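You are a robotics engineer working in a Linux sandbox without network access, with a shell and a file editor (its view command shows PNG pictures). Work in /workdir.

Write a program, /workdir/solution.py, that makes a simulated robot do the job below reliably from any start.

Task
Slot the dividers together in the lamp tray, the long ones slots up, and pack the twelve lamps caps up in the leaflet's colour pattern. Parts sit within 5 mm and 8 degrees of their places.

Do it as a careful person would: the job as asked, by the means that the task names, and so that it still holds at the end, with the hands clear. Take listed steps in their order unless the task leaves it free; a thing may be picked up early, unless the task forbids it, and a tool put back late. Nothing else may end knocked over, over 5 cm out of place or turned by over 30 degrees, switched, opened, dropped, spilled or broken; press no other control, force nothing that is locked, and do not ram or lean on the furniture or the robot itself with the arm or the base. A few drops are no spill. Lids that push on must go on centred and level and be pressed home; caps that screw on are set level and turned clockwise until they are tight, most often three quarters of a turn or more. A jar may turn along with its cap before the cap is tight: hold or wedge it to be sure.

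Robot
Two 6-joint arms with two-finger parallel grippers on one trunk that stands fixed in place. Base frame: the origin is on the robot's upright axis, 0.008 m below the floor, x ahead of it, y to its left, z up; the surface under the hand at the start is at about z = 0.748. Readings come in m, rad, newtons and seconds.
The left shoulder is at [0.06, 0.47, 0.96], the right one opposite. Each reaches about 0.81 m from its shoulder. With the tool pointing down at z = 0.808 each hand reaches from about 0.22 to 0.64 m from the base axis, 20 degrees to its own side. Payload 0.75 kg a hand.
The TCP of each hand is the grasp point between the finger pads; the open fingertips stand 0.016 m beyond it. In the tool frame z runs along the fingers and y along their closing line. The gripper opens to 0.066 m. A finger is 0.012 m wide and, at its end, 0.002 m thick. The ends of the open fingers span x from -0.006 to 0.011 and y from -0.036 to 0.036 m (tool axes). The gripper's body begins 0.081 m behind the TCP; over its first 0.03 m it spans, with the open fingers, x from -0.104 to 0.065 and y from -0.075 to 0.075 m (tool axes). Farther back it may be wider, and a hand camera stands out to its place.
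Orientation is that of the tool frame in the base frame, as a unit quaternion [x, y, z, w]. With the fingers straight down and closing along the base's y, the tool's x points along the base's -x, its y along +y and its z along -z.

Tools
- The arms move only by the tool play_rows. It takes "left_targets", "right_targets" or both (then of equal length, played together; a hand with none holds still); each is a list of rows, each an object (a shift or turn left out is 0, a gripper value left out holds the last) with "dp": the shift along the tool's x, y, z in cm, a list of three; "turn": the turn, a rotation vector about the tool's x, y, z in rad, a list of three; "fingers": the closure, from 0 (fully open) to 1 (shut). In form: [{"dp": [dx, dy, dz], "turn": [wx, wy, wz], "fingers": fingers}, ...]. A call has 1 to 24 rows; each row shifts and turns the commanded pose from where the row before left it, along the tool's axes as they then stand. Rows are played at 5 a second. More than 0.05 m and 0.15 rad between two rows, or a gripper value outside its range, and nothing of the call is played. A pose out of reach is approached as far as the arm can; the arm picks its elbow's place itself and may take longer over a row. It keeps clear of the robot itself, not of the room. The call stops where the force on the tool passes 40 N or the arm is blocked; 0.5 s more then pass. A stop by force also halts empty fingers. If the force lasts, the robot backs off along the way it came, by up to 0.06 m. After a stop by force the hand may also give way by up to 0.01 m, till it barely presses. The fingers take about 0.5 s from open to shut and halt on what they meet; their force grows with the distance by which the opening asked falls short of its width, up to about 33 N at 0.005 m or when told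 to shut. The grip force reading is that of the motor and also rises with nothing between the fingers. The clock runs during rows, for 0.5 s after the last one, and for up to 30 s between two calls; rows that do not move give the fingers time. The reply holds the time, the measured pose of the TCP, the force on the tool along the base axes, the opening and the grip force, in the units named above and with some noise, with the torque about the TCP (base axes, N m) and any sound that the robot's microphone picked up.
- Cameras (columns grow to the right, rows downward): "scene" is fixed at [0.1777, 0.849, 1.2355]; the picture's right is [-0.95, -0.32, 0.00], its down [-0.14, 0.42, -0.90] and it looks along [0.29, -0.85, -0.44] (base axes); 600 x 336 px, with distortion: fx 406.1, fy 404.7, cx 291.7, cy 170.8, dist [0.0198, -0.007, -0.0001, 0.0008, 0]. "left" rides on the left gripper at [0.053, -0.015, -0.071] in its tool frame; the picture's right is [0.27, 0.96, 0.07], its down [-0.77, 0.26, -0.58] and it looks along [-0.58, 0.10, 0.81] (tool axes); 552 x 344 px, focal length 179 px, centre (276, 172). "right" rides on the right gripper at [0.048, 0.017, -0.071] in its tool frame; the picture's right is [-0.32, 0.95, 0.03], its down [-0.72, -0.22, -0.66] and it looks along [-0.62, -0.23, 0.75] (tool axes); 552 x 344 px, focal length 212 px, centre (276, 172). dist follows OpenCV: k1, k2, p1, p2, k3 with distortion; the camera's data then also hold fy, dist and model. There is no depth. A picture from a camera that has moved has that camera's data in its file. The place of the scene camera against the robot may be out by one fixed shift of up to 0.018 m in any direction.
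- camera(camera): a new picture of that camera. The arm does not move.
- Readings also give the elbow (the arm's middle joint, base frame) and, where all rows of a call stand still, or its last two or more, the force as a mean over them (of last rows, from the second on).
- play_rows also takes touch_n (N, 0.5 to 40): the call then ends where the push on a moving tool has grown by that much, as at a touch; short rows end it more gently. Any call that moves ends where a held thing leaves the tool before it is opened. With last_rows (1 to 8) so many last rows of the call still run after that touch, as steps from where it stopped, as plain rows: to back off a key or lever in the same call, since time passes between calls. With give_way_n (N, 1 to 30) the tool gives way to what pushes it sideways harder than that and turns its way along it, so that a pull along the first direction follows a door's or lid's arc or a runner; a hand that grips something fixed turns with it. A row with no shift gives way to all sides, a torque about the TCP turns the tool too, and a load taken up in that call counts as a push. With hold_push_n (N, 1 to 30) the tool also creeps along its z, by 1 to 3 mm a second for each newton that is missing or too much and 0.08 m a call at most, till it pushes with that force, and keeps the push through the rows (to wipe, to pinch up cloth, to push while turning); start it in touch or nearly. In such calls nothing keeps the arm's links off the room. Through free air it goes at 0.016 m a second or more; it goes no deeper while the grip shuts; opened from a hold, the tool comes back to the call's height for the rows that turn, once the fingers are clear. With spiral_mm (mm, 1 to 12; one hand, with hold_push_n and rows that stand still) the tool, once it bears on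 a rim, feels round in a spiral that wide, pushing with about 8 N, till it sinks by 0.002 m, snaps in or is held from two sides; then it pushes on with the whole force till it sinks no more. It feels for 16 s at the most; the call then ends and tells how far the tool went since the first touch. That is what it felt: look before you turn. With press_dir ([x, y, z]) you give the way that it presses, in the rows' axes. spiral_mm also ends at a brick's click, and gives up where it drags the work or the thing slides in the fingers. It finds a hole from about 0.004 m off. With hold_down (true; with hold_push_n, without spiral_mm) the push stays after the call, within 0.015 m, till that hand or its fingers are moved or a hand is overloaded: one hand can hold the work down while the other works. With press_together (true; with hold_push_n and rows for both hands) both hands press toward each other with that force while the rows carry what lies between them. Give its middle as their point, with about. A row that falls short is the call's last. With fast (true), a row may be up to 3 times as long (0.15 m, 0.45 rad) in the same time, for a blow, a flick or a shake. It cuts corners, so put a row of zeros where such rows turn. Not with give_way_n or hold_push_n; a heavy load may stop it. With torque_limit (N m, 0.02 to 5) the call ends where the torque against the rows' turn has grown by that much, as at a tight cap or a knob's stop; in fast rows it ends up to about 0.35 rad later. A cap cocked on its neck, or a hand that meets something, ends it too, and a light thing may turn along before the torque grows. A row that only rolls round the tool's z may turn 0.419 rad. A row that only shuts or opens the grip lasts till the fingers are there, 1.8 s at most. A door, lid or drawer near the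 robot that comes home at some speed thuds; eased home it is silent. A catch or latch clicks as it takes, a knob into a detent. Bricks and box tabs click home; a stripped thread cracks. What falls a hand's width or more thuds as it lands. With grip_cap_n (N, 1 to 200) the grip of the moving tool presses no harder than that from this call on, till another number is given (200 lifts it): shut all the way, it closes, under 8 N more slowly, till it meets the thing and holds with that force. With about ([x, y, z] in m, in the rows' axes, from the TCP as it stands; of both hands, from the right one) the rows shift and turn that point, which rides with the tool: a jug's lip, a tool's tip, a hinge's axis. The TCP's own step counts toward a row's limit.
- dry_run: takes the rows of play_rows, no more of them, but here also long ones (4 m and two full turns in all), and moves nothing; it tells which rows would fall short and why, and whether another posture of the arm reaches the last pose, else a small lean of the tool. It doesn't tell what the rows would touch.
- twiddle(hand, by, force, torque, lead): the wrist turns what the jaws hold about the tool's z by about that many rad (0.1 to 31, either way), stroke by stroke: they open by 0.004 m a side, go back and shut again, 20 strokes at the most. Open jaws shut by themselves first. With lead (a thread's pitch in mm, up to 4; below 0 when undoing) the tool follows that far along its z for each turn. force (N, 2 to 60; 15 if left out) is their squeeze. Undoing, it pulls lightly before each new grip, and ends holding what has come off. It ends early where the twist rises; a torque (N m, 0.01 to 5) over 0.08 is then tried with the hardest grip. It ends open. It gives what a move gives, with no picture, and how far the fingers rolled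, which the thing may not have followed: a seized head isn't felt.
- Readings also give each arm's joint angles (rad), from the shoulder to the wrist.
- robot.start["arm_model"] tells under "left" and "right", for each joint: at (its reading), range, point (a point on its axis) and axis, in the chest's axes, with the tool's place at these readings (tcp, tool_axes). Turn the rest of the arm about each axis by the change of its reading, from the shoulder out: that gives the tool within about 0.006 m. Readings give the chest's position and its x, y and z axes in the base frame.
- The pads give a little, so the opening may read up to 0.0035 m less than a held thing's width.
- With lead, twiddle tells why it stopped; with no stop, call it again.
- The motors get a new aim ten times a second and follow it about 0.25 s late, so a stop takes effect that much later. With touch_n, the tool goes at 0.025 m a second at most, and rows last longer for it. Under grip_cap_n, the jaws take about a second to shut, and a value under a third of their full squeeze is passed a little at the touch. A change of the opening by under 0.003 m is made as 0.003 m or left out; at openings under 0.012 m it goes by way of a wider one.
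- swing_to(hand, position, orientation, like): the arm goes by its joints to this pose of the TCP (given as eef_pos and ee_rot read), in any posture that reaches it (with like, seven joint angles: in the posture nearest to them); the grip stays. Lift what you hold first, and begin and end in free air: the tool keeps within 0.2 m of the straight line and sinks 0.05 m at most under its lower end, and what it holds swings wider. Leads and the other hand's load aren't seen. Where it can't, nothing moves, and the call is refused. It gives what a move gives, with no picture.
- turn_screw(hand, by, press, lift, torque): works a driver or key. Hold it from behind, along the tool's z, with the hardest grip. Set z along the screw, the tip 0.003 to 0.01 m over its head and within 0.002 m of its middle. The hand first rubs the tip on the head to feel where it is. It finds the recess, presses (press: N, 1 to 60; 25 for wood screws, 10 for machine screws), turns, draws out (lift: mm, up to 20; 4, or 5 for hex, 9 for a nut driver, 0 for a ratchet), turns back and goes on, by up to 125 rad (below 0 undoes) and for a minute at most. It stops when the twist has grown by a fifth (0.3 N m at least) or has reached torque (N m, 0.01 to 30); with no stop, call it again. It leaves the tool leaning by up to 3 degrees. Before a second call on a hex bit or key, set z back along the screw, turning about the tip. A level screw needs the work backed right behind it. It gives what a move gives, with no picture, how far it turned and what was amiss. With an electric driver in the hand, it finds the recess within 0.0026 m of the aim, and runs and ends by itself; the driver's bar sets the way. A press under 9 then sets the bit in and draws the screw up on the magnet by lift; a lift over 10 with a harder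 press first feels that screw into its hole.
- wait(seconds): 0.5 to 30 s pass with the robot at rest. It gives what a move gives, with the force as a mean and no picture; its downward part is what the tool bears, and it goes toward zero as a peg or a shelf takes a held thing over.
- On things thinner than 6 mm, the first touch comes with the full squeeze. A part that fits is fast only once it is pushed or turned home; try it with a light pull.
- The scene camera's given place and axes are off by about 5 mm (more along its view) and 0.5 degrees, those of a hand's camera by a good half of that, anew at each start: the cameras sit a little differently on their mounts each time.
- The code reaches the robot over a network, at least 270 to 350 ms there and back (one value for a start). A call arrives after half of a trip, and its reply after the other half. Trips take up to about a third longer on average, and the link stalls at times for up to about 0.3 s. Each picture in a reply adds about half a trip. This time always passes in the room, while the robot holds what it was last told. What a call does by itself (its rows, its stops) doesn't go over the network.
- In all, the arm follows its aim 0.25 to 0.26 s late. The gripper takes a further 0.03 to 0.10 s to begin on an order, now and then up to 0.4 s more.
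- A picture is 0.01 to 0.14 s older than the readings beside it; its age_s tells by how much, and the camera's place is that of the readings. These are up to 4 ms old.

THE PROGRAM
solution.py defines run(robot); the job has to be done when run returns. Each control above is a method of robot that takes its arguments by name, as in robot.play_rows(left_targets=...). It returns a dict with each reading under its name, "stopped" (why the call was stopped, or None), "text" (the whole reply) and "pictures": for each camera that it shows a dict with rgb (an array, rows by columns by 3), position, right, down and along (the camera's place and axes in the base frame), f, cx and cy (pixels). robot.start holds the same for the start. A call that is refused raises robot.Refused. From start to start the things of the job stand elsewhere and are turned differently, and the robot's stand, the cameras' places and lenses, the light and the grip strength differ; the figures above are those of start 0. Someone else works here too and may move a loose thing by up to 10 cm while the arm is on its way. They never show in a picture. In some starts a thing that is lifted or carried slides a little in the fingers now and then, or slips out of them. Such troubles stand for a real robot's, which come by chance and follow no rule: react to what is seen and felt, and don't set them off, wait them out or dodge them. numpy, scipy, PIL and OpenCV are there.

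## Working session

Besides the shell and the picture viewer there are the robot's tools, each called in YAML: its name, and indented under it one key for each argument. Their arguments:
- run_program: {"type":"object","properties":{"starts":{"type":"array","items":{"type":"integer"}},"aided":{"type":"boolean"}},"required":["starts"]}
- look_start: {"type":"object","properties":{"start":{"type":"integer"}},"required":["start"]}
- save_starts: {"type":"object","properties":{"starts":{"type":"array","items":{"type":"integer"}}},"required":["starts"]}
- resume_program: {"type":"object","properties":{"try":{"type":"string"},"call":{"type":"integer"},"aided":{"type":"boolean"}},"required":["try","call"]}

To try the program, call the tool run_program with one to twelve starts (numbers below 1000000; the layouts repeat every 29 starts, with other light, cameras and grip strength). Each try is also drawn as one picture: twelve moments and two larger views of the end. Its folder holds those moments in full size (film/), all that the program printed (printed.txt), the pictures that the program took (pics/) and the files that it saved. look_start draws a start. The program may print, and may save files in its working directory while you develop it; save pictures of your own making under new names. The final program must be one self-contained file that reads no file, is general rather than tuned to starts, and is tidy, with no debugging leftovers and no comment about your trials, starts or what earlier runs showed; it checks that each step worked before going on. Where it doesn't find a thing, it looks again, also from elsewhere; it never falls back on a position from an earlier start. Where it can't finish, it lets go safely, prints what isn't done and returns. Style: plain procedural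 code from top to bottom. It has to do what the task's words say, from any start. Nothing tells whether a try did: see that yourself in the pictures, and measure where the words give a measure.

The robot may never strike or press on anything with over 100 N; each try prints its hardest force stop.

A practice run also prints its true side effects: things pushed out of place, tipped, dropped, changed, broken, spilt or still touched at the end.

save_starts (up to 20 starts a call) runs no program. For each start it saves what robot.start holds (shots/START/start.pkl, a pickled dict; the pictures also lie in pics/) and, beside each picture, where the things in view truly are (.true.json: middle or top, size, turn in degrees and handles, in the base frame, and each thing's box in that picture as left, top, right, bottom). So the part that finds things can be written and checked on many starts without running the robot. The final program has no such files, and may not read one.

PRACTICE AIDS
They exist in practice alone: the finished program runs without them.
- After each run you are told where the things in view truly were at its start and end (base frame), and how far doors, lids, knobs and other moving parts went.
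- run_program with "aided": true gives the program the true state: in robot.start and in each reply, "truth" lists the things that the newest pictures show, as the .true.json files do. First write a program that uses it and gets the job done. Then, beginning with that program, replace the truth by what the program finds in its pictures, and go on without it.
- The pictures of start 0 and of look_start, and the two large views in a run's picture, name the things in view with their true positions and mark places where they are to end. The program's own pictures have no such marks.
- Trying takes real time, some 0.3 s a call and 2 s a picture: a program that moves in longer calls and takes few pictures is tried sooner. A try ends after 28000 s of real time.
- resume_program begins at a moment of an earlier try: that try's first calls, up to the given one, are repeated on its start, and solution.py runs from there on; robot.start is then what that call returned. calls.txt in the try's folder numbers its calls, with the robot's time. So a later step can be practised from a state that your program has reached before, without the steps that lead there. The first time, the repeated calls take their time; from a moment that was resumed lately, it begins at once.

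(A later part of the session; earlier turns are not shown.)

```bash
cd /workdir/dev/src; cat 55_motion.py 60_find.py 65_leaflet.py
```

```text
# ---------------------------------------------------------------- moving the arms

LEVERS = np.array([0.7, 0.7, 0.45, 0.27, 0.27, 0.27])  # about how far a radian of each joint counts


class Setback(Exception):
    """A step didn't go as planned."""


def note(job, reply):
    job.reading = reply
    for hand in HANDS:
        job.read[hand] = read_pose(job, hand)


def aim_pose(job, hand, joints):
    return shifted(arm_frames(joints)[-1], job.shoulder[hand])


def exact_joints(job, hand):
    """The joint readings, freed of their noise by the steadier reading of the tool's position."""
    joints = read_joints(job, hand)
    frames = arm_frames(joints)
    tcp = frames[-1][:3, 3]
    slopes = [np.cross(frame[:3, axis], tcp - frame[:3, 3]) for frame, axis in zip(frames, (2, 1, 1, 2, 1, 2))]
    return joints + (job.read[hand][:3, 3] - job.shoulder[hand] - tcp) @ np.linalg.pinv(slopes)


def play(job, hand, rows, **options):
    for first in range(0, len(rows), 24):
        note(job, job.robot.play_rows(**{hand + "_targets": rows[first:first + 24]}, **options))
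        if job.reading["stopped"] or "out of reach" in job.reading["text"]:
            job.aim[hand] = exact_joints(job, hand)
            job.adrift.add(hand)
            raise Setback(f"the {hand} arm stopped: {job.reading['stopped'] or 'out of reach'}")


def rows_between(start, end):
    step = step_between(start, end)
    count = int(max(norm(step[:3]) / 0.049, norm(step[3:]) / 0.148)) + 1
    turn = step[3:] / count
    return [{"dp": (100 * step[:3] / count @ rigid(turn=k * turn)[:3, :3]).tolist(), "turn": turn.tolist()}
            for k in range(count)]


def lead_scale(joints):
    """The shoulder's friction grows with the arm's reach."""
    return np.r_[1, max(norm(arm_frames(joints)[4][:2, 3]), 0.2), np.ones(4)]


def follow(job, hand, path, rest=0, opening=None, free=True):
    """Moves through these motor angles. The aim runs ahead of each joint by as much as friction holds it back.

    In free air, the lag that is left at the end of the move refines that figure.
    """
    at, ways, each = exact_joints(job, hand), np.full(6, -1), np.arange(6)
    rows = []
    for joints in path:
        moving = np.abs(joints - at) > 0.0005 / LEVERS
        ways, at = np.where(moving, joints > at, ways), np.where(moving, joints, at)
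        aim = np.clip(joints + job.lead[hand][ways, each] * lead_scale(joints), JOINT_LOW - 0.08, JOINT_HIGH + 0.02)
        aim = np.where(moving, aim, job.aim[hand])
        rows += rows_between(aim_pose(job, hand, job.aim[hand]), aim_pose(job, hand, aim))
        job.aim[hand] = aim
    if opening is not None:
        rows[0]["fingers"] = 1 - opening / FULL_OPENING
    play(job, hand, rows + [{}] * rest)
    if free:
        lag = (job.aim[hand] - exact_joints(job, hand)) / lead_scale(at)
        for way, joint in zip(ways[ways >= 0], each[ways >= 0]):
            job.lead[hand][way, joint] += 0.25 * np.clip(lag[joint] - job.lead[hand][way, joint], -0.015, 0.015)


def path_through(job, hand, poses, stride):
    """Motor angles from where the arm is through these poses, about a stride apart."""
    corners = np.array([exact_joints(job, hand)] + [motor_joints(job, hand, pose) for pose in poses])
    corners[1:] = np.clip(corners[1:], JOINT_LOW, JOINT_HIGH)
    fine = np.vstack([np.linspace(a, b, 2 + int(norm((b - a) * LEVERS) / 0.05)) for a, b in zip(corners, corners[1:])])
    tools = [arm_frames(joints)[-1] for joints in fine]
    steps = np.array([step_between(a, b) for a, b in zip(tools, tools[1:])])
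    walked = np.r_[0, np.cumsum(np.maximum(norm(steps[:, :3]), 0.28 * norm(steps[:, 3:])) + 1e-9)]
    stops = np.linspace(0, walked[-1], 2 + int(walked[-1] / stride))[1:]
    return np.column_stack([np.interp(stops, walked, column) for column in fine.T])


def regain_aim(job, hand):
    """After a stop the commanded pose isn't known exactly. A swing to where the arm stands sets it anew."""
    joints = np.clip(exact_joints(job, hand), JOINT_LOW, JOINT_HIGH)
    pose = aim_pose(job, hand, joints)
    try:
        note(job, job.robot.swing_to(hand=hand, position=pose[:3, 3].tolist(),
                                     orientation=Rotation.from_matrix(pose[:3, :3]).as_quat().tolist(),
                                     like=job.reading[hand + "_joint angles"]))
    except job.robot.Refused:
        return
    job.aim[hand], job.lead[hand] = joints, LEAD.copy()
    job.adrift.discard(hand)


def is_near(pose, other, distance):
    step = step_between(pose, other)
    return norm(step[:3]) + 0.08 * norm(step[3:]) < distance


def hovering(job, hand, tool):
    """The pose over this one in which the hand and its load are above the standing lamps."""
    return column_over(job, hand, tool, lift_needed(job, tool, moving_points(job, hand)))[-1]


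def travel(job, hand, goal, opening=None):
    """Takes the tool up, over everything that stands on the table, and down to a pose."""
    if is_near(tool_pose(job, hand), goal, 15 * MM) and (
            opening is None or abs(job.reading[hand + "_opening"] - opening) < 3 * MM):
        return
    load, points = held_by(job, hand), moving_points(job, hand)
    droop = 0.03 if load and load.kind != "lamp" else 0.0  # A divider may swivel in the fingers.
    if hand in job.adrift and lift_needed(job, tool_pose(job, hand), points) < 0:
        regain_aim(job, hand)
    room = room_of(job, [load]) + arm_solids(job, OTHER[hand])
    best = -np.inf, None
    for extra, stretch in ((0, STRETCH), (0.03, STRETCH), (0.02, 0.5), (0.07, 0.55), (0.05, 0.42)):
        up, down = (column_over(job, hand, end, lift_needed(job, end, points) + droop + extra)
                    for end in (tool_pose(job, hand), goal))
        tops = [up[-1], drawn_in(job, hand, up[-1], stretch), drawn_in(job, hand, down[-1], stretch), down[-1]]
        corners = [np.clip(motor_joints(job, hand, top), JOINT_LOW, JOINT_HIGH) for top in tops]
        across = [true_frames(job, hand, joints)[-1] for a, b in zip(corners, corners[1:])
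                  for joints in np.linspace(a, b, 1 + int(norm((b - a) * LEVERS) / 0.02))]
        margin = clearance(room, swept(across, points))
        if margin > best[0] + MM:
            best = margin, up[1:] + tops[1:3] + down[::-1]
        if margin > 20 * MM:
            break
    follow(job, hand, path_through(job, hand, best[1], 0.036), 2, opening)


def slide_to(job, hand, goal, stride=12 * MM, free=True):
    """Takes the tool straight to a pose nearby."""
    start = tool_pose(job, hand)
    step = step_between(start, goal)
    shares = np.linspace(0, 1, 2 + int(norm(step[:3]) / (10 * MM)))[1:]
    line = [drawn_in(job, hand, nudged(start, share * step), STRETCH + 1.5 * MM) for share in shares]
    follow(job, hand, path_through(job, hand, line, stride), 1, free=free)


def settle(job, hand, goal, points, level, upward):
    """Corrects the tool's pose until these points of it are this near to where the goal has them."""
    for tries in range(8):
        error = apply(tool_pose(job, hand), points) - apply(goal, points)
        height = error[:, 2].mean()
        miss = max(norm(error[:, :2]).max() / level, abs(height) / upward)
        if miss < 1 + 0.12 * tries:
            return
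        boost = 1.5 * MM * tries * (height < -upward)  # The shoulder sticks on the way up.
        slide_to(job, hand, shifted(goal, (np.clip(height, -upward / 3, upward / 3) + boost) * Z))
    raise Setback(f"the {hand} hand doesn't get to its place")


def rise(job, hand):
    """Lifts the hand and what it holds above the standing lamps."""
    tool = tool_pose(job, hand)
    lift = lift_needed(job, tool, moving_points(job, hand))
    if lift > 10 * MM:
        follow(job, hand, path_through(job, hand, column_over(job, hand, tool, lift)[1:], 16 * MM), 1)


def set_fingers(job, hand, opening, **options):
    play(job, hand, [{"fingers": 1 - opening / FULL_OPENING}, {}], **options)


def upright_tool(hand, position, turn=0.0):
    return rigid(position, SIDE[hand] * turn * Z) @ rigid(turn=np.pi * Y)


def park(job, hand):
    """Takes a hand out of the other's way."""
    goal = upright_tool(hand, [0.33, SIDE[hand] * 0.46, job.state[TABLE] + 0.27], -0.5)
    if not is_near(tool_pose(job, hand), goal, 0.06):
        travel(job, hand, goal)
# ---------------------------------------------------------------- finding things in a picture

AREA = np.array([[0.1, -0.78], [0.88, 0.78]])  # the part of the table that is searched


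def from_above(view, image, height, cell):
    """An image of the view laid onto a level, rows along x and columns along y, and where it is valid."""
    xs, ys = (np.arange(low, high, cell) for low, high in AREA.T)
    points = np.stack(np.broadcast_arrays(xs[:, None], ys, height), axis=-1)
    pixels, depths = project(view, points)
    steep = norm(points - view.pose[:3, 3]) < 2.2 * (view.pose[2, 3] - height)
    valid = in_picture(view, pixels, depths) & (values_at(view.fingers, pixels, 1) == 0) & steep
    return values_at(image, pixels), np.float32(valid)


def peaks(scores, size, least, most):
    """The indices of the highest local maxima."""
    found = np.argwhere((scores == ndimage.maximum_filter(scores, size, mode="wrap")) & (scores > least))
    return found[np.argsort(-scores[tuple(found.T)])][:most]


def unexplained(job, view, kinds, part=slice(None)):
    """A mask that leaves out the known things of these kinds and the leaflet."""
    mask = np.ones(view.grey.shape, np.uint8)
    shapes = [surface_points(job, thing.kind, pose_of(job, thing))[part] for thing in present(job, *kinds)]
    for points in shapes + ([leaflet_points(job, job.leaflet, LEAFLET_GRID)] if job.leaflet is not None else []):
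        pixels, depths = project(view, points)
        if (depths > 0.03).sum() > 2:
            cv2.fillConvexPoly(mask, cv2.convexHull(np.int32(pixels[depths > 0.03])), 0)
    return np.float32(cv2.erode(mask, np.ones((5, 5))))


def colour_spots(job, view):
    """Lamp-sized patches of colour that no known lamp accounts for: colour and pixel."""
    height, cell = job.state[TABLE] + 30 * MM, 4 * MM
    tints, valid = from_above(view, view.colours * unexplained(job, view, ["lamp"])[..., None], height, cell)
    spots = []
    for colour, tint in zip(COLOURS, tints.transpose(2, 0, 1) * valid):
        scores = cv2.GaussianBlur(tint, (0, 0), 3.5) - cv2.GaussianBlur(tint, (0, 0), 14)
        spots += [(scores[tuple(index)], colour, project(view, np.r_[AREA[0] + cell * index, height])[0])
                  for index in peaks(scores, 7, 0.15, 8)]
    return [spot[1:] for spot in sorted(spots, key=lambda spot: -spot[0])]


def lamp_likeness(job, view, colour, middles, axes):
    """A quick score for lamps with their bodies at these points: coloured there, not around it, and a pale neck."""
    across = unit(np.cross(axes, middles - view.pose[:3, 3]))
    along = unit(np.cross(middles - view.pose[:3, 3], across))
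    slope = np.abs((axes * unit(middles - view.pose[:3, 3])).sum(1))[:, None]

    def pixels(*places):
        offsets = [up * axes + side * across + end * slope * along for up, side, end in places]
        return project(view, middles[:, None] + MM * job.state[SCALE] * np.stack(offsets, axis=1))[0]

    tint = np.ascontiguousarray(view.colours[..., COLOURS.index(colour)])
    pale = np.clip(view.grey / 90 - 0.5, 0, 1) * (1 - view.colours.max(2))
    body = pixels(*product((-20, 0, 20), (-18, 18), (0,)), (-24, 0, -17))
    around = pixels(*product((-20, 0, 20), (-28, 28), (0,)), (-34, 0, -24), (50, 0, 0), (65, 0, 0))
    neck = pixels((34, -14, 0), (34, 14, 0), (40, -11, -6), (40, 11, -6), (40, 0, -12))
    return values_at(tint, body).mean(1) - 0.7 * values_at(tint, around).mean(1) + 0.4 * values_at(pale, neck).mean(1)


def lamp_trials(job, view, lamp, pixel):
    """Trials of a lamp at a spot of colour: standing, and then lying or leaning."""
    scale, table, number = job.state[SCALE], job.state[TABLE], 1500
    in_tray = not job.tray.lost and over_tray(job, on_level(view, pixel, table + 55 * MM))
    for standing in (True, False) if job.pattern else (True,):
        axes = np.tile(Z, (number, 1))
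        heights = np.full((number, 1), (29 * MM + in_tray * TRAY_INSIDE[2]) * scale)
        if not standing:
            raised = job.random.random((number, 1)) < (0.9 if in_tray else 0.25)
            axes = unit(job.random.normal(size=(number, 3)) * np.where(raised, 1, [1, 1, 0]))
            heights = (LAMP_RADIUS + raised * job.random.uniform(0, 0.075, (number, 1))) * scale
        middles = on_level(view, pixel, table + heights) + job.random.normal(size=(number, 3)) * [0.012, 0.012, 0]
        scores = lamp_likeness(job, view, lamp.colour, middles, axes)
        for best in np.argsort(-scores)[:1 if standing else 4]:
            if scores[best] > (0.3 if in_tray else 0.55):
                pose = rigid(middles[best] - 29 * MM * scale * axes[best],
                             unit(np.cross(Z, axes[best])) * np.arccos(axes[best, 2]))
                spread = sliding(0, 0) if standing else adjoint(rigid(29 * MM * Z)) @ sliding(0.01, 0, 0.01, 0.25)
                yield trial(job, view, lamp, pose, "tray" if in_tray else "table", spread, sighted=True)


def rim_guesses(job, view, kind, mask):
    """Poses of the tray or of a standing divider whose top edges lie on thin bright lines."""
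    scale, cell, angles = job.state[SCALE], 2.5 * MM, np.arange(0, 180, 3)
    foot = job.state[TABLE] + (0 if kind == "tray" else 4 * MM)
    height = foot + scale * (TRAY[2] if kind == "tray" else DIVIDER_HEIGHT)
    image, valid = from_above(view, np.dstack([np.log(view.grey + 10), mask]), height, cell)
    image[..., 1] = cv2.erode(valid, np.ones((5, 5))) * (image[..., 1] > 0.5)
    rows, columns = valid.shape
    side = int(np.hypot(rows, columns))
    scores = []
    for angle in angles:
        turn = cv2.getRotationMatrix2D((columns / 2, rows / 2), 90 - int(angle), 1)
        turn[:, 2] += (side - columns) / 2, (side - rows) / 2
        light, usable = cv2.split(cv2.blur(cv2.warpAffine(image, turn, (side, side)), (5, 1)))
        steps = [np.clip((light - np.roll(light, shift, 0)) / 0.25, -1, 1) for shift in (-2, 2)]
        ridge = np.maximum(np.minimum(*steps), 0) * usable
        if kind == "tray":
            half, width = np.int32(np.round((TRAY[:2] - 3 * MM) * scale / cell))
            ends = [np.clip((light - np.roll(light, shift, 1)) / 0.25, -1, 1) for shift in (-4, 4)]
            sides = cv2.dilate(cv2.blur(sum(steps) * usable, (2 * half - 9, 1)), np.ones((7, 1)))
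            ends = cv2.dilate(cv2.blur(sum(ends) * usable, (1, 2 * width - 9)), np.ones((1, 9)))
            score = sum(np.roll(sides, a * width, 0) + np.roll(ends, a * half, 1) for a in (-1, 1)) / 8
            score = cv2.blur(score, (5, 5))
        else:
            half = round(HALF_LENGTH[kind] * scale / cell)
            ridge = cv2.GaussianBlur(cv2.dilate(ridge, np.ones((3, 1))), (1, 3), 0)
            beyond = cv2.blur(ridge, (9, 1))
            score = cv2.blur(ridge, (2 * half + 1, 1)) - 0.3 * sum(np.roll(beyond, a * (half + 7), 1) for a in (-1, 1))
        scores.append(cv2.warpAffine(score, turn, (columns, rows), flags=cv2.WARP_INVERSE_MAP | cv2.INTER_LINEAR))
    return [rigid(np.r_[AREA[0] + cell * index[1:], foot], np.radians(angles[index[0]]) * Z)
            for index in peaks(np.array(scores), (7, 13, 13), 0.4 if kind == "tray" else 0.5, 8)]


def shows_whole(job, view, kind, pose):
    """Whether enough of a cardboard part's top shows to tell its length."""
    top = SURFACES[kind][SURFACES[kind][:, 2] == SURFACES[kind][:, 2].max()] * [1.25 if kind == "short" else 1, 1, 1.05]
    shown = unhidden(job, view, apply(pose, top * job.state[SCALE]))
    return shown.mean() > 0.45 and (kind == "tray" or shown[[0, -1]].all())


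def missing(job, *kinds):
    return [thing for thing in job.things if thing.lost and (not kinds or thing.kind in kinds)]


def discover(job, view):
    """Seeks the lost things in a view: where they last were, and then anywhere."""
    for thing in missing(job):
        if thing.sightings > 2:
            rate(job, view, thing)
            taken = any(norm(middle_of(job, other) - middle_of(job, thing)) < 0.02 for other in present(job, thing.kind))
            if thing.shown >= PLAIN and thing.support >= 0.7 and not taken:
                thing.lost, thing.misses = False, 0
    for colour, pixel in colour_spots(job, view) if missing(job, "lamp") else ():
        lamps = [lamp for lamp in missing(job, "lamp") if lamp.colour == colour or not job.pattern]
        if lamps and values_at(unexplained(job, view, ["lamp"], slice(96)), pixel[None])[0] > 0.5:
            lamp = max(lamps, key=lambda lamp: (lamp.colour == colour, -lamp.sightings))
            lamp.colour = colour
            adopt(job, view, lamp_trials(job, view, lamp, pixel), 0.75)
    for kind in BOXES:
        if missing(job, kind) and (kind == "tray" or not job.tray.lost):
            spread = sliding(0, 0.05) if kind == "tray" else sliding(0, 0.03, 3 * MM, 0.02)
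            for pose in rim_guesses(job, view, kind, unexplained(job, view, ["tray"])):
                clear = all(np.abs(apply(inverse(pose), pose_of(job, other)[:3, 3])[:2] / [0.1, 0.02]).max() > 1
                            for other in present(job, "long", "short") if other.carrier == "table")
                if missing(job, kind) and clear and shows_whole(job, view, kind, pose):
                    adopt(job, view, [trial(job, view, missing(job, kind)[0], pose, "table", spread, True)], 0.72)
# ---------------------------------------------------------------- the leaflet

SLANT = np.radians(60)
# Places on the leaflet: to the right of its middle and up from its foot, in widths.
LEAFLET_GRID = np.array(list(product(np.linspace(-0.5, 0.5, 9), np.linspace(0, 0.707, 7))))
LEAFLET_RIM = np.array([[side / 2, up, side, 0] for side in (-1, 1) for up in np.linspace(0.02, 0.45, 16)]
                       + [[right, 0, 0, -1] for right in np.linspace(-0.48, 0.48, 32)])  # place, outward
DRAWN_LAMPS = np.vstack([[0.354, 0.155] + 0.0515 * cell + rings([[0.018, 0]], 16)[:, :2] for cell in CELLS])


def leaflet_points(job, leaflets, places):
    """Where these places lie for one or many leaflets, each given as x, y, yaw and width."""
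    x, y, yaw, width = np.moveaxis(leaflets[..., None], -2, 0)
    right, up = width * places[:, 0], width * places[:, 1]
    back = up * np.cos(SLANT)
    return np.stack([x + back * np.cos(yaw) + right * np.sin(yaw), y + back * np.sin(yaw) - right * np.cos(yaw),
                     job.state[TABLE] + up * np.sin(SLANT)], axis=-1)


def rim_contrast(job, views, leaflets, gap):
    """For each leaflet and place on its rim, how much brighter the views are inside than outside."""
    places = np.vstack([LEAFLET_RIM[:, :2] + side * gap * LEAFLET_RIM[:, 2:] for side in (-1, 1)])
    points = leaflet_points(job, leaflets, places)
    total, count = 0, 0
    for view in views:
        pixels, depths = project(view, points)
        shown = np.logical_and(*np.hsplit(in_picture(view, pixels, depths) & (values_at(view.fingers, pixels) == 0), 2))
        total, count = total + shown * np.subtract(*np.hsplit(values_at(view.grey, pixels), 2)), count + shown
    return total / np.maximum(count, 1)


def fit_leaflet(job, views):
    """The slanting white board that best explains the views, or None unless its foot and both sides show."""
    leaflets = job.random.uniform([0.55, -0.45, -0.6, 0.36], [0.85, 0.45, 0.6, 0.5], (8000, 4))
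    for gap in 0.05 * 0.85 ** np.arange(14):
        contrast = rim_contrast(job, views, leaflets, gap)
        order = np.argsort(-contrast.sum(1))[:30]
        best, contrast = leaflets[order[0]], contrast[order[0]]
        leaflets = np.repeat(leaflets[order], 40, axis=0)
        leaflets[1:] += job.random.standard_t(2, leaflets[1:].shape) * gap * [0.15, 0.3, 0.8, 0.4]
    return best if contrast.reshape(4, -1).mean(1).min() > 15 and 0.3 < best[3] < 0.56 else None


def read_pattern(job, view):
    """The colours in the leaflet's drawing of the tray from above, cell by cell, or None where they aren't plain."""
    if not unhidden(job, view, leaflet_points(job, job.leaflet, DRAWN_LAMPS) + 10 * MM * Z).all():
        return None
    readings = []
    for shift in product(np.linspace(-0.018, 0.018, 13), repeat=2):
        pixels = project(view, leaflet_points(job, job.leaflet, DRAWN_LAMPS + shift))[0]
        red, green, blue = np.log(values_at(view.rgb, pixels).reshape(len(CELLS), -1, 3).mean(1).clip(5)).T
        readings.append(np.array([red - green, blue - (red + green) / 2]))
    pattern = np.full(len(CELLS), "yellow")
    for colour, tints in zip(("red", "blue"), max(readings, key=lambda reading: reading.var(1).sum())):
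        ranked = np.sort(tints)
        count = sum(lamp.colour == colour for lamp in present(job, "lamp"))
        if not 0 < count < len(CELLS) or ranked[-count] - ranked[-count - 1] < 0.2 * np.ptp(ranked):
            return None
        pattern[tints >= ranked[-count]] = colour
    return pattern.tolist() if sorted(pattern) == sorted(lamp.colour for lamp in present(job, "lamp")) else None
```

```bash
cd /workdir/dev/src; cat 70_plan.py 80_look.py
```

```text
# ---------------------------------------------------------------- choosing the next move

AMPLE, SCANT = 9 * MM, 2 * MM  # a margin that needs no bettering, and the least that will do
TURNS = {kind: [rigid(turn=2 * np.pi * k / ways * Z) for k in range(ways)]
         for kind, ways in (("lamp", 24), ("long", 2), ("short", 2))}
TAKING, LEAVING = 0, 1
OPENINGS = {"lamp": (48 * MM, 38 * MM), "long": (28 * MM, 14 * MM), "short": (28 * MM, 14 * MM)}


def is_upright(pose):
    return pose[2, 2] > 0.95


def grip_at(point, tilt):
    """The tool's pose on a thing that it holds from above at a point, closing along y and leaning about y."""
    return rigid(point, (np.pi + np.radians(tilt)) * Y) @ rigid(-PAD)


def grips_on(job, kind, pose):
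    """The grips on a lamp's cap or a divider's top edge, the best first. A fallen lamp is taken by its body too."""
    scale = job.state[SCALE]
    if kind == "lamp":
        places = [(0, 88, tilt) for tilt in range(-72, 73, 8)]
        places += [(0, 36, tilt) for tilt in range(-165, 181, 15) if not is_upright(pose)]
        places.sort(key=lambda place: abs(place[2]) - place[1])
    else:
        along = (-84, -68, -32, -20, 20, 32, 68, 84) if kind == "long" else (-60, -46, -7, 0, 7, 46, 60)
        places = sorted(product(along, (42, 48), range(-60, 61, 10)), key=lambda place: np.abs(place) @ (0.7, 4, 1))
    return [grip_at(MM * scale * np.array([x, 0, z]), tilt) for x, z, tilt in places]


def is_broad(kind, grip):
    """Whether a grip spans a lamp's body or a divider's whole height."""
    return apply(grip, PAD)[2] < LAMP_NECK[0, 1] if kind == "lamp" else abs(grip[1, 1]) < 0.5


def opening_for(kind, grip, phase):
    return FULL_OPENING if is_broad(kind, grip) else OPENINGS[kind][phase]


def seats_of(job):
    """The places in the tray, in the order of the steps."""
    places = [("long", None, 0, y, 0) for y in (-0.5, 0.5)] + [("short", None, x, 0, np.pi / 2) for x in (-1, 0, 1)]
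    places += [("lamp", colour, x, y, 0) for colour, (x, y) in zip(job.pattern, CELLS)]
    tray, scale = pose_of(job, job.tray), job.state[SCALE]
    return [SimpleNamespace(number=number, kind=kind, colour=colour,
                            pose=tray @ rigid(scale * np.r_[x * PITCH, y * PITCH, TRAY_INSIDE[2]], yaw * Z))
            for number, (kind, colour, x, y, yaw) in enumerate(places)]


def misfit(job, thing, pose):
    """How far a thing is from a pose: sideways, upward, and in angle."""
    change = inverse(pose) @ pose_of(job, thing)
    level = change[2, 2] if thing.kind == "lamp" else min(change[2, 2], abs(change[0, 0]))
    return norm(change[:2, 3]), change[2, 3], np.arccos(np.clip(level, -1, 1))


def sits_at(job, thing, pose):
    return (np.abs(misfit(job, thing, pose)) < (4.5 * MM, 3 * MM, 0.11)).all()


def empty_seats(job):
    return [seat for seat in seats_of(job) if all(thing.seat != seat.number for thing in job.things)]


def loose_things(job, *kinds):
    return [thing for thing in present(job, *kinds) if thing.seat is None and thing is not job.tray]


def note_seated(job):
    """Notes the things that are seen to sit in a seat of theirs. The tray holds them there, and they are left alone."""
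    for thing in loose_things(job):
        thing.seat = next((seat.number for seat in empty_seats(job) if thing.carrier == "tray" and thing.sightings > 1
                           and (seat.kind, seat.colour) == (thing.kind, thing.colour)
                           and sits_at(job, thing, seat.pose)), None)


def over_tray(job, point):
    return (np.abs(apply(inverse(pose_of(job, job.tray)), point)[:2]) < TRAY[:2] * job.state[SCALE]).all()


def entry_lift(job, pose):
    """From how high a thing at this pose is lowered straight, or how high it is lifted straight."""
    return DIVIDER_HEIGHT * job.state[SCALE] + 8 * MM if over_tray(job, pose[:3, 3]) else 30 * MM


def strain(job, hand, tool):
    """How awkward a pose is for the arm."""
    joints = motor_joints(job, hand, tool)
    return (20 * max(norm(wrist_of(job, hand, tool)) - 0.54, 0) + 0.5 * abs(joints[3]) + 0.15 * abs(joints[5])
            + 4 * max(0.3 - joint_margin(np.r_[0, 0, 1, joints[3:]]), 0))


def approach_to(tool):
    """The offset from which the open fingers come down around a thing."""
    return 36 * MM * unit(Z - tool[2, 1] * tool[:3, 1])


def hold_sweep(job, hand, kind, pose, tool, phase):
    """The points that hand and thing pass on their way to and from a hold, leaving out the thing's straight part."""
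    load = surface_points(job, kind, inverse(tool) @ pose)
    column = column_over(job, hand, tool, lift_needed(job, tool, load))
    aside = [above for above in column if norm(above[:2, 3] - tool[:2, 3]) > MM]
    if abs(tool[2, 1]) > 0.1:
        column += [shifted(above, approach_to(tool)) for above in column]
    fingers = hand_points(opening_for(kind, inverse(pose) @ tool, phase))
    return np.vstack([swept(column, fingers)] + [apply(above, load) for above in aside])


def best_hold(job, hand, kind, pose, grip, room, phase):
    """The tool pose for a grip on a thing at this pose, and its margin of clearance and reach."""
    entry = entry_lift(job, pose) * Z
    choices = []
    for turn in TURNS[kind]:
        tool = pose @ turn @ grip
        wrist = wrist_of(job, hand, tool)
        reserve = STRETCH - max(norm(wrist), norm(wrist + entry))
        if (reserve > 0 and tool[2, 2] < 0 and abs(tool[2, 1]) < (0.4 if kind == "lamp" else 0.9)
                and reaches(job, hand, tool) and reaches(job, hand, shifted(tool, entry))
                and sum(who == hand and is_near(tool, failure, 25 * MM) for who, failure in job.failed) < 2):
            choices.append((strain(job, hand, tool), reserve / 2, tool))
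    best = -np.inf, None
    for _, reserve, tool in sorted(choices, key=lambda choice: choice[0]):
        if reserve > best[0] and best[0] < AMPLE:
            margin = min(reserve, AMPLE, clearance(room, hold_sweep(job, hand, kind, pose, tool, phase)))
            best = max(best, (margin, tool), key=lambda hold: hold[0])
    return best


def access(job, kind, pose, room, phase):
    """The margin with which any hand gets at a thing in this pose."""
    best = -np.inf
    for grip, hand in product(grips_on(job, kind, pose), HANDS):
        best = max(best, best_hold(job, hand, kind, pose, grip, room, phase)[0])
        if best >= AMPLE:
            break
    return best


def new_move(margin, hand, take, put, goal, swap=None):
    return SimpleNamespace(margin=margin, hand=hand, take=take, put=put, goal=goal, swap=swap, thing=None,
                           last_hand=OTHER[hand] if swap else hand)


def plan_carry(job, kind, start, goal, room):
    """The best way for one hand to take a thing from start to goal, or None."""
    best = None
    for grip, hand in product(grips_on(job, kind, start), HANDS):
        least = best.margin + MM if best else SCANT
        if least > AMPLE:
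            break
        if all(any(norm(wrist_of(job, hand, pose @ turn @ grip)) < STRETCH for turn in TURNS[kind])
               for pose in (start, goal)):
            margin, put = best_hold(job, hand, kind, goal, grip, room, LEAVING)
            if margin >= least:
                taking, take = best_hold(job, hand, kind, start, grip, room, TAKING)
                if taking >= least:
                    best = new_move(min(margin, taking), hand, take, put, goal)
    return best


def swap_pose(job, holds):
    """Where in the air two hands can both have these grips on a thing, or None."""
    best = np.inf, None
    for x, yaw, pitch in product((0.3, 0.38), np.radians(range(0, 360, 30)), (0, -0.4, 0.4)):
        pose = rigid([x, 0, job.state[TABLE] + 0.2], yaw * Z) @ rigid(turn=pitch * Y)
        tools = [(hand, pose @ grip @ rigid(-back * Z)) for back in (0, 0.06) for hand, grip in holds.items()]
        if all(norm(wrist_of(job, hand, tool)) < STRETCH - 0.015 and reaches(job, hand, tool) for hand, tool in tools):
            wrists = {hand: apply(tool, -WRIST_TO_TCP * Z) for hand, tool in tools}
            cost = sum(strain(job, hand, tool) for hand, tool in tools) + 2 * abs(pitch)
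            if wrists["left"][1] - wrists["right"][1] > 0.15 and cost < best[0]:
                best = cost, pose
    return best[1]


def all_holds(job, hand, kind, pose, room, phase):
    """The rank, margin and tool pose of each grip with which a hand gets at a thing in this pose."""
    holds = [best_hold(job, hand, kind, pose, grip, room, phase) for grip in grips_on(job, kind, pose)]
    return [(rank, margin, tool) for rank, (margin, tool) in enumerate(holds) if margin >= SCANT]


def plan_swap(job, thing, goal, room):
    """A way to take a divider to a goal by passing it from hand to hand, or None."""
    kind, start, held = thing.kind, pose_of(job, thing), thing.carrier in HANDS
    pairs = []
    for hand in [thing.carrier] if held else HANDS:
        takes = [(0, AMPLE, tool_pose(job, hand))] if held else all_holds(job, hand, kind, start, room, TAKING)
        puts = all_holds(job, OTHER[hand], kind, goal, room, LEAVING) if takes else []
        pairs += [(-min(take[1], put[1]), take[0] + 2 * put[0], hand, take[2], put[2])
                  for take, put in product(takes, puts)]
    for (shortfall, _, hand, take, put), turn in product(sorted(pairs, key=lambda pair: pair[:2]), TURNS[kind]):
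        first, second = inverse(start) @ take, turn @ inverse(goal) @ put
        if norm(apply(first, -0.12 * Z) - apply(second, -0.12 * Z)) > 0.14 and clearance(
                [hand_solid(first, opening_for(kind, first, TAKING))],
                apply(second, hand_points(opening_for(kind, second, TAKING)))) > 20 * MM:
            pose = swap_pose(job, {hand: first, OTHER[hand]: second})
            if pose is not None:
                return new_move(-shortfall, hand, take, put, goal, (pose, second))
    return None


def plan_move(job, thing, goal, room):
    """The best way to take a thing to a goal from where it is, be that in a hand, or None."""
    strays = [obstacle for obstacle in room if any(obstacle.owner is other for other in loose_things(job))]
    if clearance(strays, swept([rigid(k * 0.02 * Z) for k in range(5)], surface_points(job, thing.kind, goal))) < MM:
        return None
    if thing.carrier in HANDS:
        margin, put = best_hold(job, thing.carrier, thing.kind, goal, inverse(thing.local), room, LEAVING)
        move = new_move(margin, thing.carrier, None, put, goal) if margin > 0 else None
    else:
        move = plan_carry(job, thing.kind, pose_of(job, thing), goal, room)
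    if thing.kind != "lamp" and (move is None or move.margin < AMPLE / 2 and move.take is not None):
        move = max(filter(None, (move, plan_swap(job, thing, goal, room))), key=lambda way: way.margin, default=None)
    if move:
        move.thing = thing
    return move


def remoteness(job, pose, pick=min):
    return pick(norm(pose[:2, 3] - shoulder_pose(job, hand)[:2, 3]) for hand in HANDS)


def free_spots(job, room):
    """Places on the table with room for a lamp, first those that both hands reach best."""
    grid = TABLE_GRID[[cv2.pointPolygonTest(job.ground, tuple(point / MM), True) > 0 for point in TABLE_GRID]]
    points = np.insert(grid, 2, job.state[TABLE] + 20 * MM, axis=1)
    gaps = np.min([distances(obstacle, points) for obstacle in room[1:]], axis=0) - LAMP_RADIUS * job.state[SCALE]
    poses = [(rigid(point - 20 * MM * Z), gap) for point, gap in zip(points, gaps)
             if gap > 18 * MM and not over_tray(job, point)]
    spots = []
    for pose, _ in sorted(poses, key=lambda spot: remoteness(job, spot[0], max) - 2 * min(spot[1], 35 * MM)):
        if all(norm(pose[:3, 3] - spot[:3, 3]) > 0.04 for spot in spots):
            spots.append(pose)
    return spots[:40]


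def plan_aside(job, lamp, fits, depth=2):
    """A move of a lamp to a free spot that fits, or of another lamp that is in the way of that."""
    start, room = pose_of(job, lamp), room_of(job, [lamp])
    spots = (spot for spot in free_spots(job, room) if norm(spot[:3, 3] - start[:3, 3]) > 0.03 and fits(spot))
    if access(job, "lamp", start, room, TAKING) >= SCANT:
        return next(filter(None, (plan_move(job, lamp, spot, room) for spot in spots)), None)
    return next(filter(None, (plan_clearing(job, lamp, spot, depth) for spot in islice(spots, 3))), None)


def plan_clearing(job, thing, goal, depth=3):
    """A move of a lamp that stands in the way of taking this thing to a goal."""
    lamps = [lamp for lamp in loose_things(job, "lamp") if lamp is not thing]
    wish = plan_move(job, thing, goal, room_of(job, lamps + [thing])) if depth else None
    if wish is None:
        return None
    way = np.vstack([hold_sweep(job, wish.hand, thing.kind, pose_of(job, thing), wish.take, TAKING),
                     hold_sweep(job, wish.last_hand, thing.kind, goal, wish.put, LEAVING)])

    def is_clear(pose):
        return clearance([part_solid(job, "lamp", pose)], way) >= wish.margin

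    lamps.sort(key=lambda lamp: remoteness(job, pose_of(job, lamp)))
    return next(filter(None, (plan_aside(job, lamp, is_clear, depth - 1) for lamp in lamps
                              if not is_clear(pose_of(job, lamp)))), None)


def plan_lamp(job, cells):
    """The next move toward filling these cells. No cell is filled that would shut off another cell or a lamp."""
    lamps = sorted(loose_things(job, "lamp"), key=lambda lamp: -remoteness(job, pose_of(job, lamp)))
    bare = room_of(job, lamps)
    targets = [(cell, cell.pose, LEAVING) for cell in cells]
    targets += [(lamp, pose_of(job, lamp), TAKING) for lamp in lamps]
    ghosts = [part_solid(job, "lamp", cell.pose, cell) for cell in cells]
    at_risk = [(target, pose, phase, access(job, "lamp", pose, bare, phase)) for target, pose, phase in targets
               if access(job, "lamp", pose, bare + [ghost for ghost in ghosts if ghost.owner is not target],
                         phase) < 0.7 * AMPLE]
    options = []
    for ghost in sorted(ghosts, key=lambda ghost: -remoteness(job, ghost.owner.pose)):
        cell = ghost.owner
        shut = [target for target, pose, phase, margin in at_risk if target is not cell and margin >= SCANT
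                and access(job, "lamp", pose, bare + [ghost], phase) < max(0.7 * margin, SCANT)]
        options.append((cell, shut))
        for lamp in lamps:
            if lamp.colour == cell.colour and all(target is lamp for target in shut):
                move = plan_move(job, lamp, cell.pose, room_of(job, [lamp]))
                if move:
                    return move
    for lamp in lamps:
        if any(target is lamp for _, shut in options for target in shut):
            move = plan_aside(job, lamp, lambda spot: access(job, "lamp", spot, bare + ghosts, TAKING) >= AMPLE)
            if move:
                return move
    for (cell, shut), lamp in product(sorted(options, key=lambda option: len(option[1])), lamps):
        if lamp.colour == cell.colour:
            move = (shut and plan_move(job, lamp, cell.pose, room_of(job, [lamp])) or plan_clearing(job, lamp, cell.pose)
                    or plan_aside(job, lamp, lambda spot: plan_carry(job, "lamp", spot, cell.pose, bare)))
            if move:
                return move
    return None


def plan_divider(job, seats):
    """The next move toward seating a divider: the most remote seat first, with the divider that goes best."""
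    dividers = sorted(loose_things(job, seats[0].kind), key=lambda thing: remoteness(job, pose_of(job, thing)))
    seats = sorted(seats, key=lambda seat: -remoteness(job, seat.pose))
    for seat, divider in product(seats, dividers):
        move = plan_move(job, divider, seat.pose, room_of(job, [divider]))
        if move:
            return move
    return next(filter(None, (plan_clearing(job, divider, seat.pose) for seat, divider in product(seats, dividers))),
                None)


def plan_rest(job, lamp):
    """A move that stands a lamp up on a free spot, or else lays it down so that this can be done next."""
    start, room, scale = pose_of(job, lamp), room_of(job, [lamp]), job.state[SCALE]
    if lamp.carrier not in HANDS and access(job, "lamp", start, room, TAKING) < SCANT:
        return None
    spots = free_spots(job, room)
    spots = spots[:4] + sorted(spots[4:], key=lambda spot: remoteness(job, spot) + norm(spot[:3, 3] - start[:3, 3]))[:6]
    beds = [(spot @ rigid(turn=yaw * Z) @ rigid(scale * np.r_[-LAMP_HEIGHT / 2, 0, LAMP_RADIUS], np.pi / 2 * Y), spot)
            for spot in spots if spot[0, 3] > 0.3 for yaw in np.radians((180, 135, 225, 90, 270))]
    beds = (bed for bed, spot in beds if clearance(room[1:], surface_points(job, "lamp", bed)) > 15 * MM
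            and plan_carry(job, "lamp", bed, spot, room))
    return next(filter(None, (plan_move(job, lamp, goal, room) for goal in chain(spots, beds))), None)


def plan_held(job, thing):
    """A way to set a held thing down where it was meant to go, or else in another seat or aside."""
    goals = [seat.pose for seat in empty_seats(job) if seat.kind == thing.kind != "lamp"]
    moves = (plan_move(job, thing, goal, room_of(job, [thing])) for goal in [pose_of(job, job.target)] + goals)
    return next(filter(None, moves), None) or (plan_rest(job, thing) if thing.kind == "lamp" else None)


def plan_next(job):
    """The next move: of a lamp that has gone astray, or toward filling the next seat."""
    for lamp in loose_things(job, "lamp"):
        if not is_upright(pose_of(job, lamp)) or over_tray(job, middle_of(job, lamp)):
            move = plan_rest(job, lamp)
            if move:
                return move
    empty = empty_seats(job)
    empty = [seat for seat in empty if seat.kind == empty[0].kind]
    return (plan_lamp if empty[0].kind == "lamp" else plan_divider)(job, empty)
# ---------------------------------------------------------------- looking around

SIGHT = 0.25  # the angle between the tool's z and the middle of what the camera sees past the fingertips
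SURVEY = (  # for the left hand: the point looked at, heading, angle from straight down, distance
    (0.44, 0.02, -0.6, 0.4, 0.42), (0.34, 0.28, 0.0, 0.2, 0.42), (0.56, 0.44, 0.2, 0.45, 0.42),
    (0.60, 0.12, -0.2, 0.65, 0.45), (0.46, 0.16, -1.3, 0.5, 0.38), (0.36, 0.38, -2.2, 0.3, 0.34))


def look(job, hand):
    view = new_view(job, hand, job.robot.camera(camera=hand)["pictures"][hand])
    if track(job, view):
        discover(job, view)
    return view


def viewing_pose(job, hand, point, heading, slant, distance):
    tool = rigid(turn=heading * Z) @ rigid(turn=(np.pi + SIGHT - slant) * Y)
    sight = apply(tool, np.array([-np.sin(SIGHT), 0, np.cos(SIGHT)]))
    return shifted(tool, point - distance * sight - apply(tool, job.mount[hand][:3, 3]))


def bearing(job, hand, point):
    return np.arctan2(*(point - job.shoulder[hand])[1::-1])


def look_at(job, hand, point, heading, slant, distance, reserved=()):
    """Looks at a point from about this direction and distance. None where the hand has no room for that."""
    load, points = held_by(job, hand), moving_points(job, hand)
    room = room_of(job, [load]) + arm_solids(job, OTHER[hand]) + list(reserved)
    changes = product((0, -0.4, 0.4, -0.8, 0.8), (0, 0.15, 0.3, 0.45, 0.6, -0.15, -0.3), (0, 0.05, 0.1, -0.05))
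    for turn, lean, back in sorted(changes, key=lambda change: norm(np.multiply(change, (1, 1.5, 6)))):
        pose = viewing_pose(job, hand, point, heading + turn, slant + lean, distance + back)
        if (norm(wrist_of(job, hand, pose)) < STRETCH - 0.015 and reaches(job, hand, pose)
                and lift_needed(job, pose, points) < 0 and (job.leaflet is not None or pose[0, 3] < 0.56)
                and clearance(room, apply(pose, points)) >= ROOMY):
            travel(job, hand, pose, None if load else FULL_OPENING)
            return look(job, hand)
    return None


def inspect(job, point, hand=None, swerve=0.0, slant=0.25, distance=0.3):
    """Looks at a point from above, with the nearer hand unless one is named."""
    hand = hand or HANDS[int(point[1] < 0)]
    park(job, OTHER[hand])
    return look_at(job, hand, point, bearing(job, hand, point) + swerve, slant, distance)


def search(job):
    """Looks from ever new places until each thing has been seen twice: around where it was, and anywhere."""
    for tries in range(30):
        doubtful = [thing for thing in job.things if thing.lost or thing.sightings < 2]
        if not doubtful:
            return
        thing = doubtful[tries % len(doubtful)]
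        place = job.random.uniform([0.22, -0.62], [0.72, 0.62])
        if (thing.sightings or not thing.lost) and (tries < 4 or tries % 3 == 0):
            place = middle_of(job, thing)[:2] + thing.lost * min(0.03 * tries, 0.1) * job.random.normal(size=2)
        inspect(job, np.r_[place, job.state[TABLE] + 0.04], swerve=job.random.uniform(-0.9, 0.9), distance=0.36)
    job.searches += 1


def study_leaflet(job):
    """Finds the leaflet and reads its pattern until two pictures agree."""
    views, readings = [], []
    for tries in range(12):
        if job.leaflet is None:
            point = np.array([0.68, (-1) ** (tries + 1) * (0.12, 0.3, 0.02)[tries // 2 % 3], job.state[TABLE]])
            views += filter(None, [inspect(job, point, swerve=0.3 * np.sign(point[1]), slant=0.75, distance=0.48)])
            job.leaflet = fit_leaflet(job, views) if len(views) > 1 else None
            continue
        x, y, yaw, width = job.leaflet
        board = rigid([x, y, job.state[TABLE]], yaw * Z) @ rigid(turn=(np.pi / 2 - SLANT) * Y)
        job.fixtures = [solid(width * np.array([[[0, -0.5, 0], [0.3, 0.5, 0.707]]]), board)]
        drawing = leaflet_points(job, job.leaflet, DRAWN_LAMPS).mean(0)
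        view = inspect(job, drawing, swerve=job.random.uniform(-0.3, 0.3), slant=job.random.uniform(0.5, 0.8))
        pattern = view and read_pattern(job, view)
        if pattern and pattern in readings:
            return pattern
        readings.append(pattern)
    job.leaflet, job.fixtures = None, []
    raise Setback("the leaflet's pattern couldn't be read")


def survey(job):
    """Finds the things, the racks under the dividers and the pattern, and learns the errors of both arms."""
    for hand in HANDS:
        park(job, OTHER[hand])
        for x, y, heading, slant, distance in SURVEY:
            look_at(job, hand, np.array([x, SIDE[hand] * y, job.state[TABLE]]), SIDE[hand] * heading, slant, distance)
    search(job)
    if missing(job):
        raise Setback("not found: " + ", ".join(thing.kind for thing in missing(job)))
    job.pattern = study_leaflet(job)
    if job.tray.local[0, 1] < 0:
        rest_on(job, job.tray, "table", sliding(0.5 * MM, 0.005), pose_of(job, job.tray) @ rigid(turn=np.pi * Z))
    job.fixtures += [solid(RACK, pose_of(job, divider)) for divider in present(job, "long", "short")]
    points = np.vstack([surface_points(job, thing.kind, pose_of(job, thing)) for thing in present(job, *BOXES)]
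                       + [middle_of(job, lamp) for lamp in present(job, "lamp")])
    job.ground = cv2.convexHull(np.float32(points[:, :2] / MM))
```

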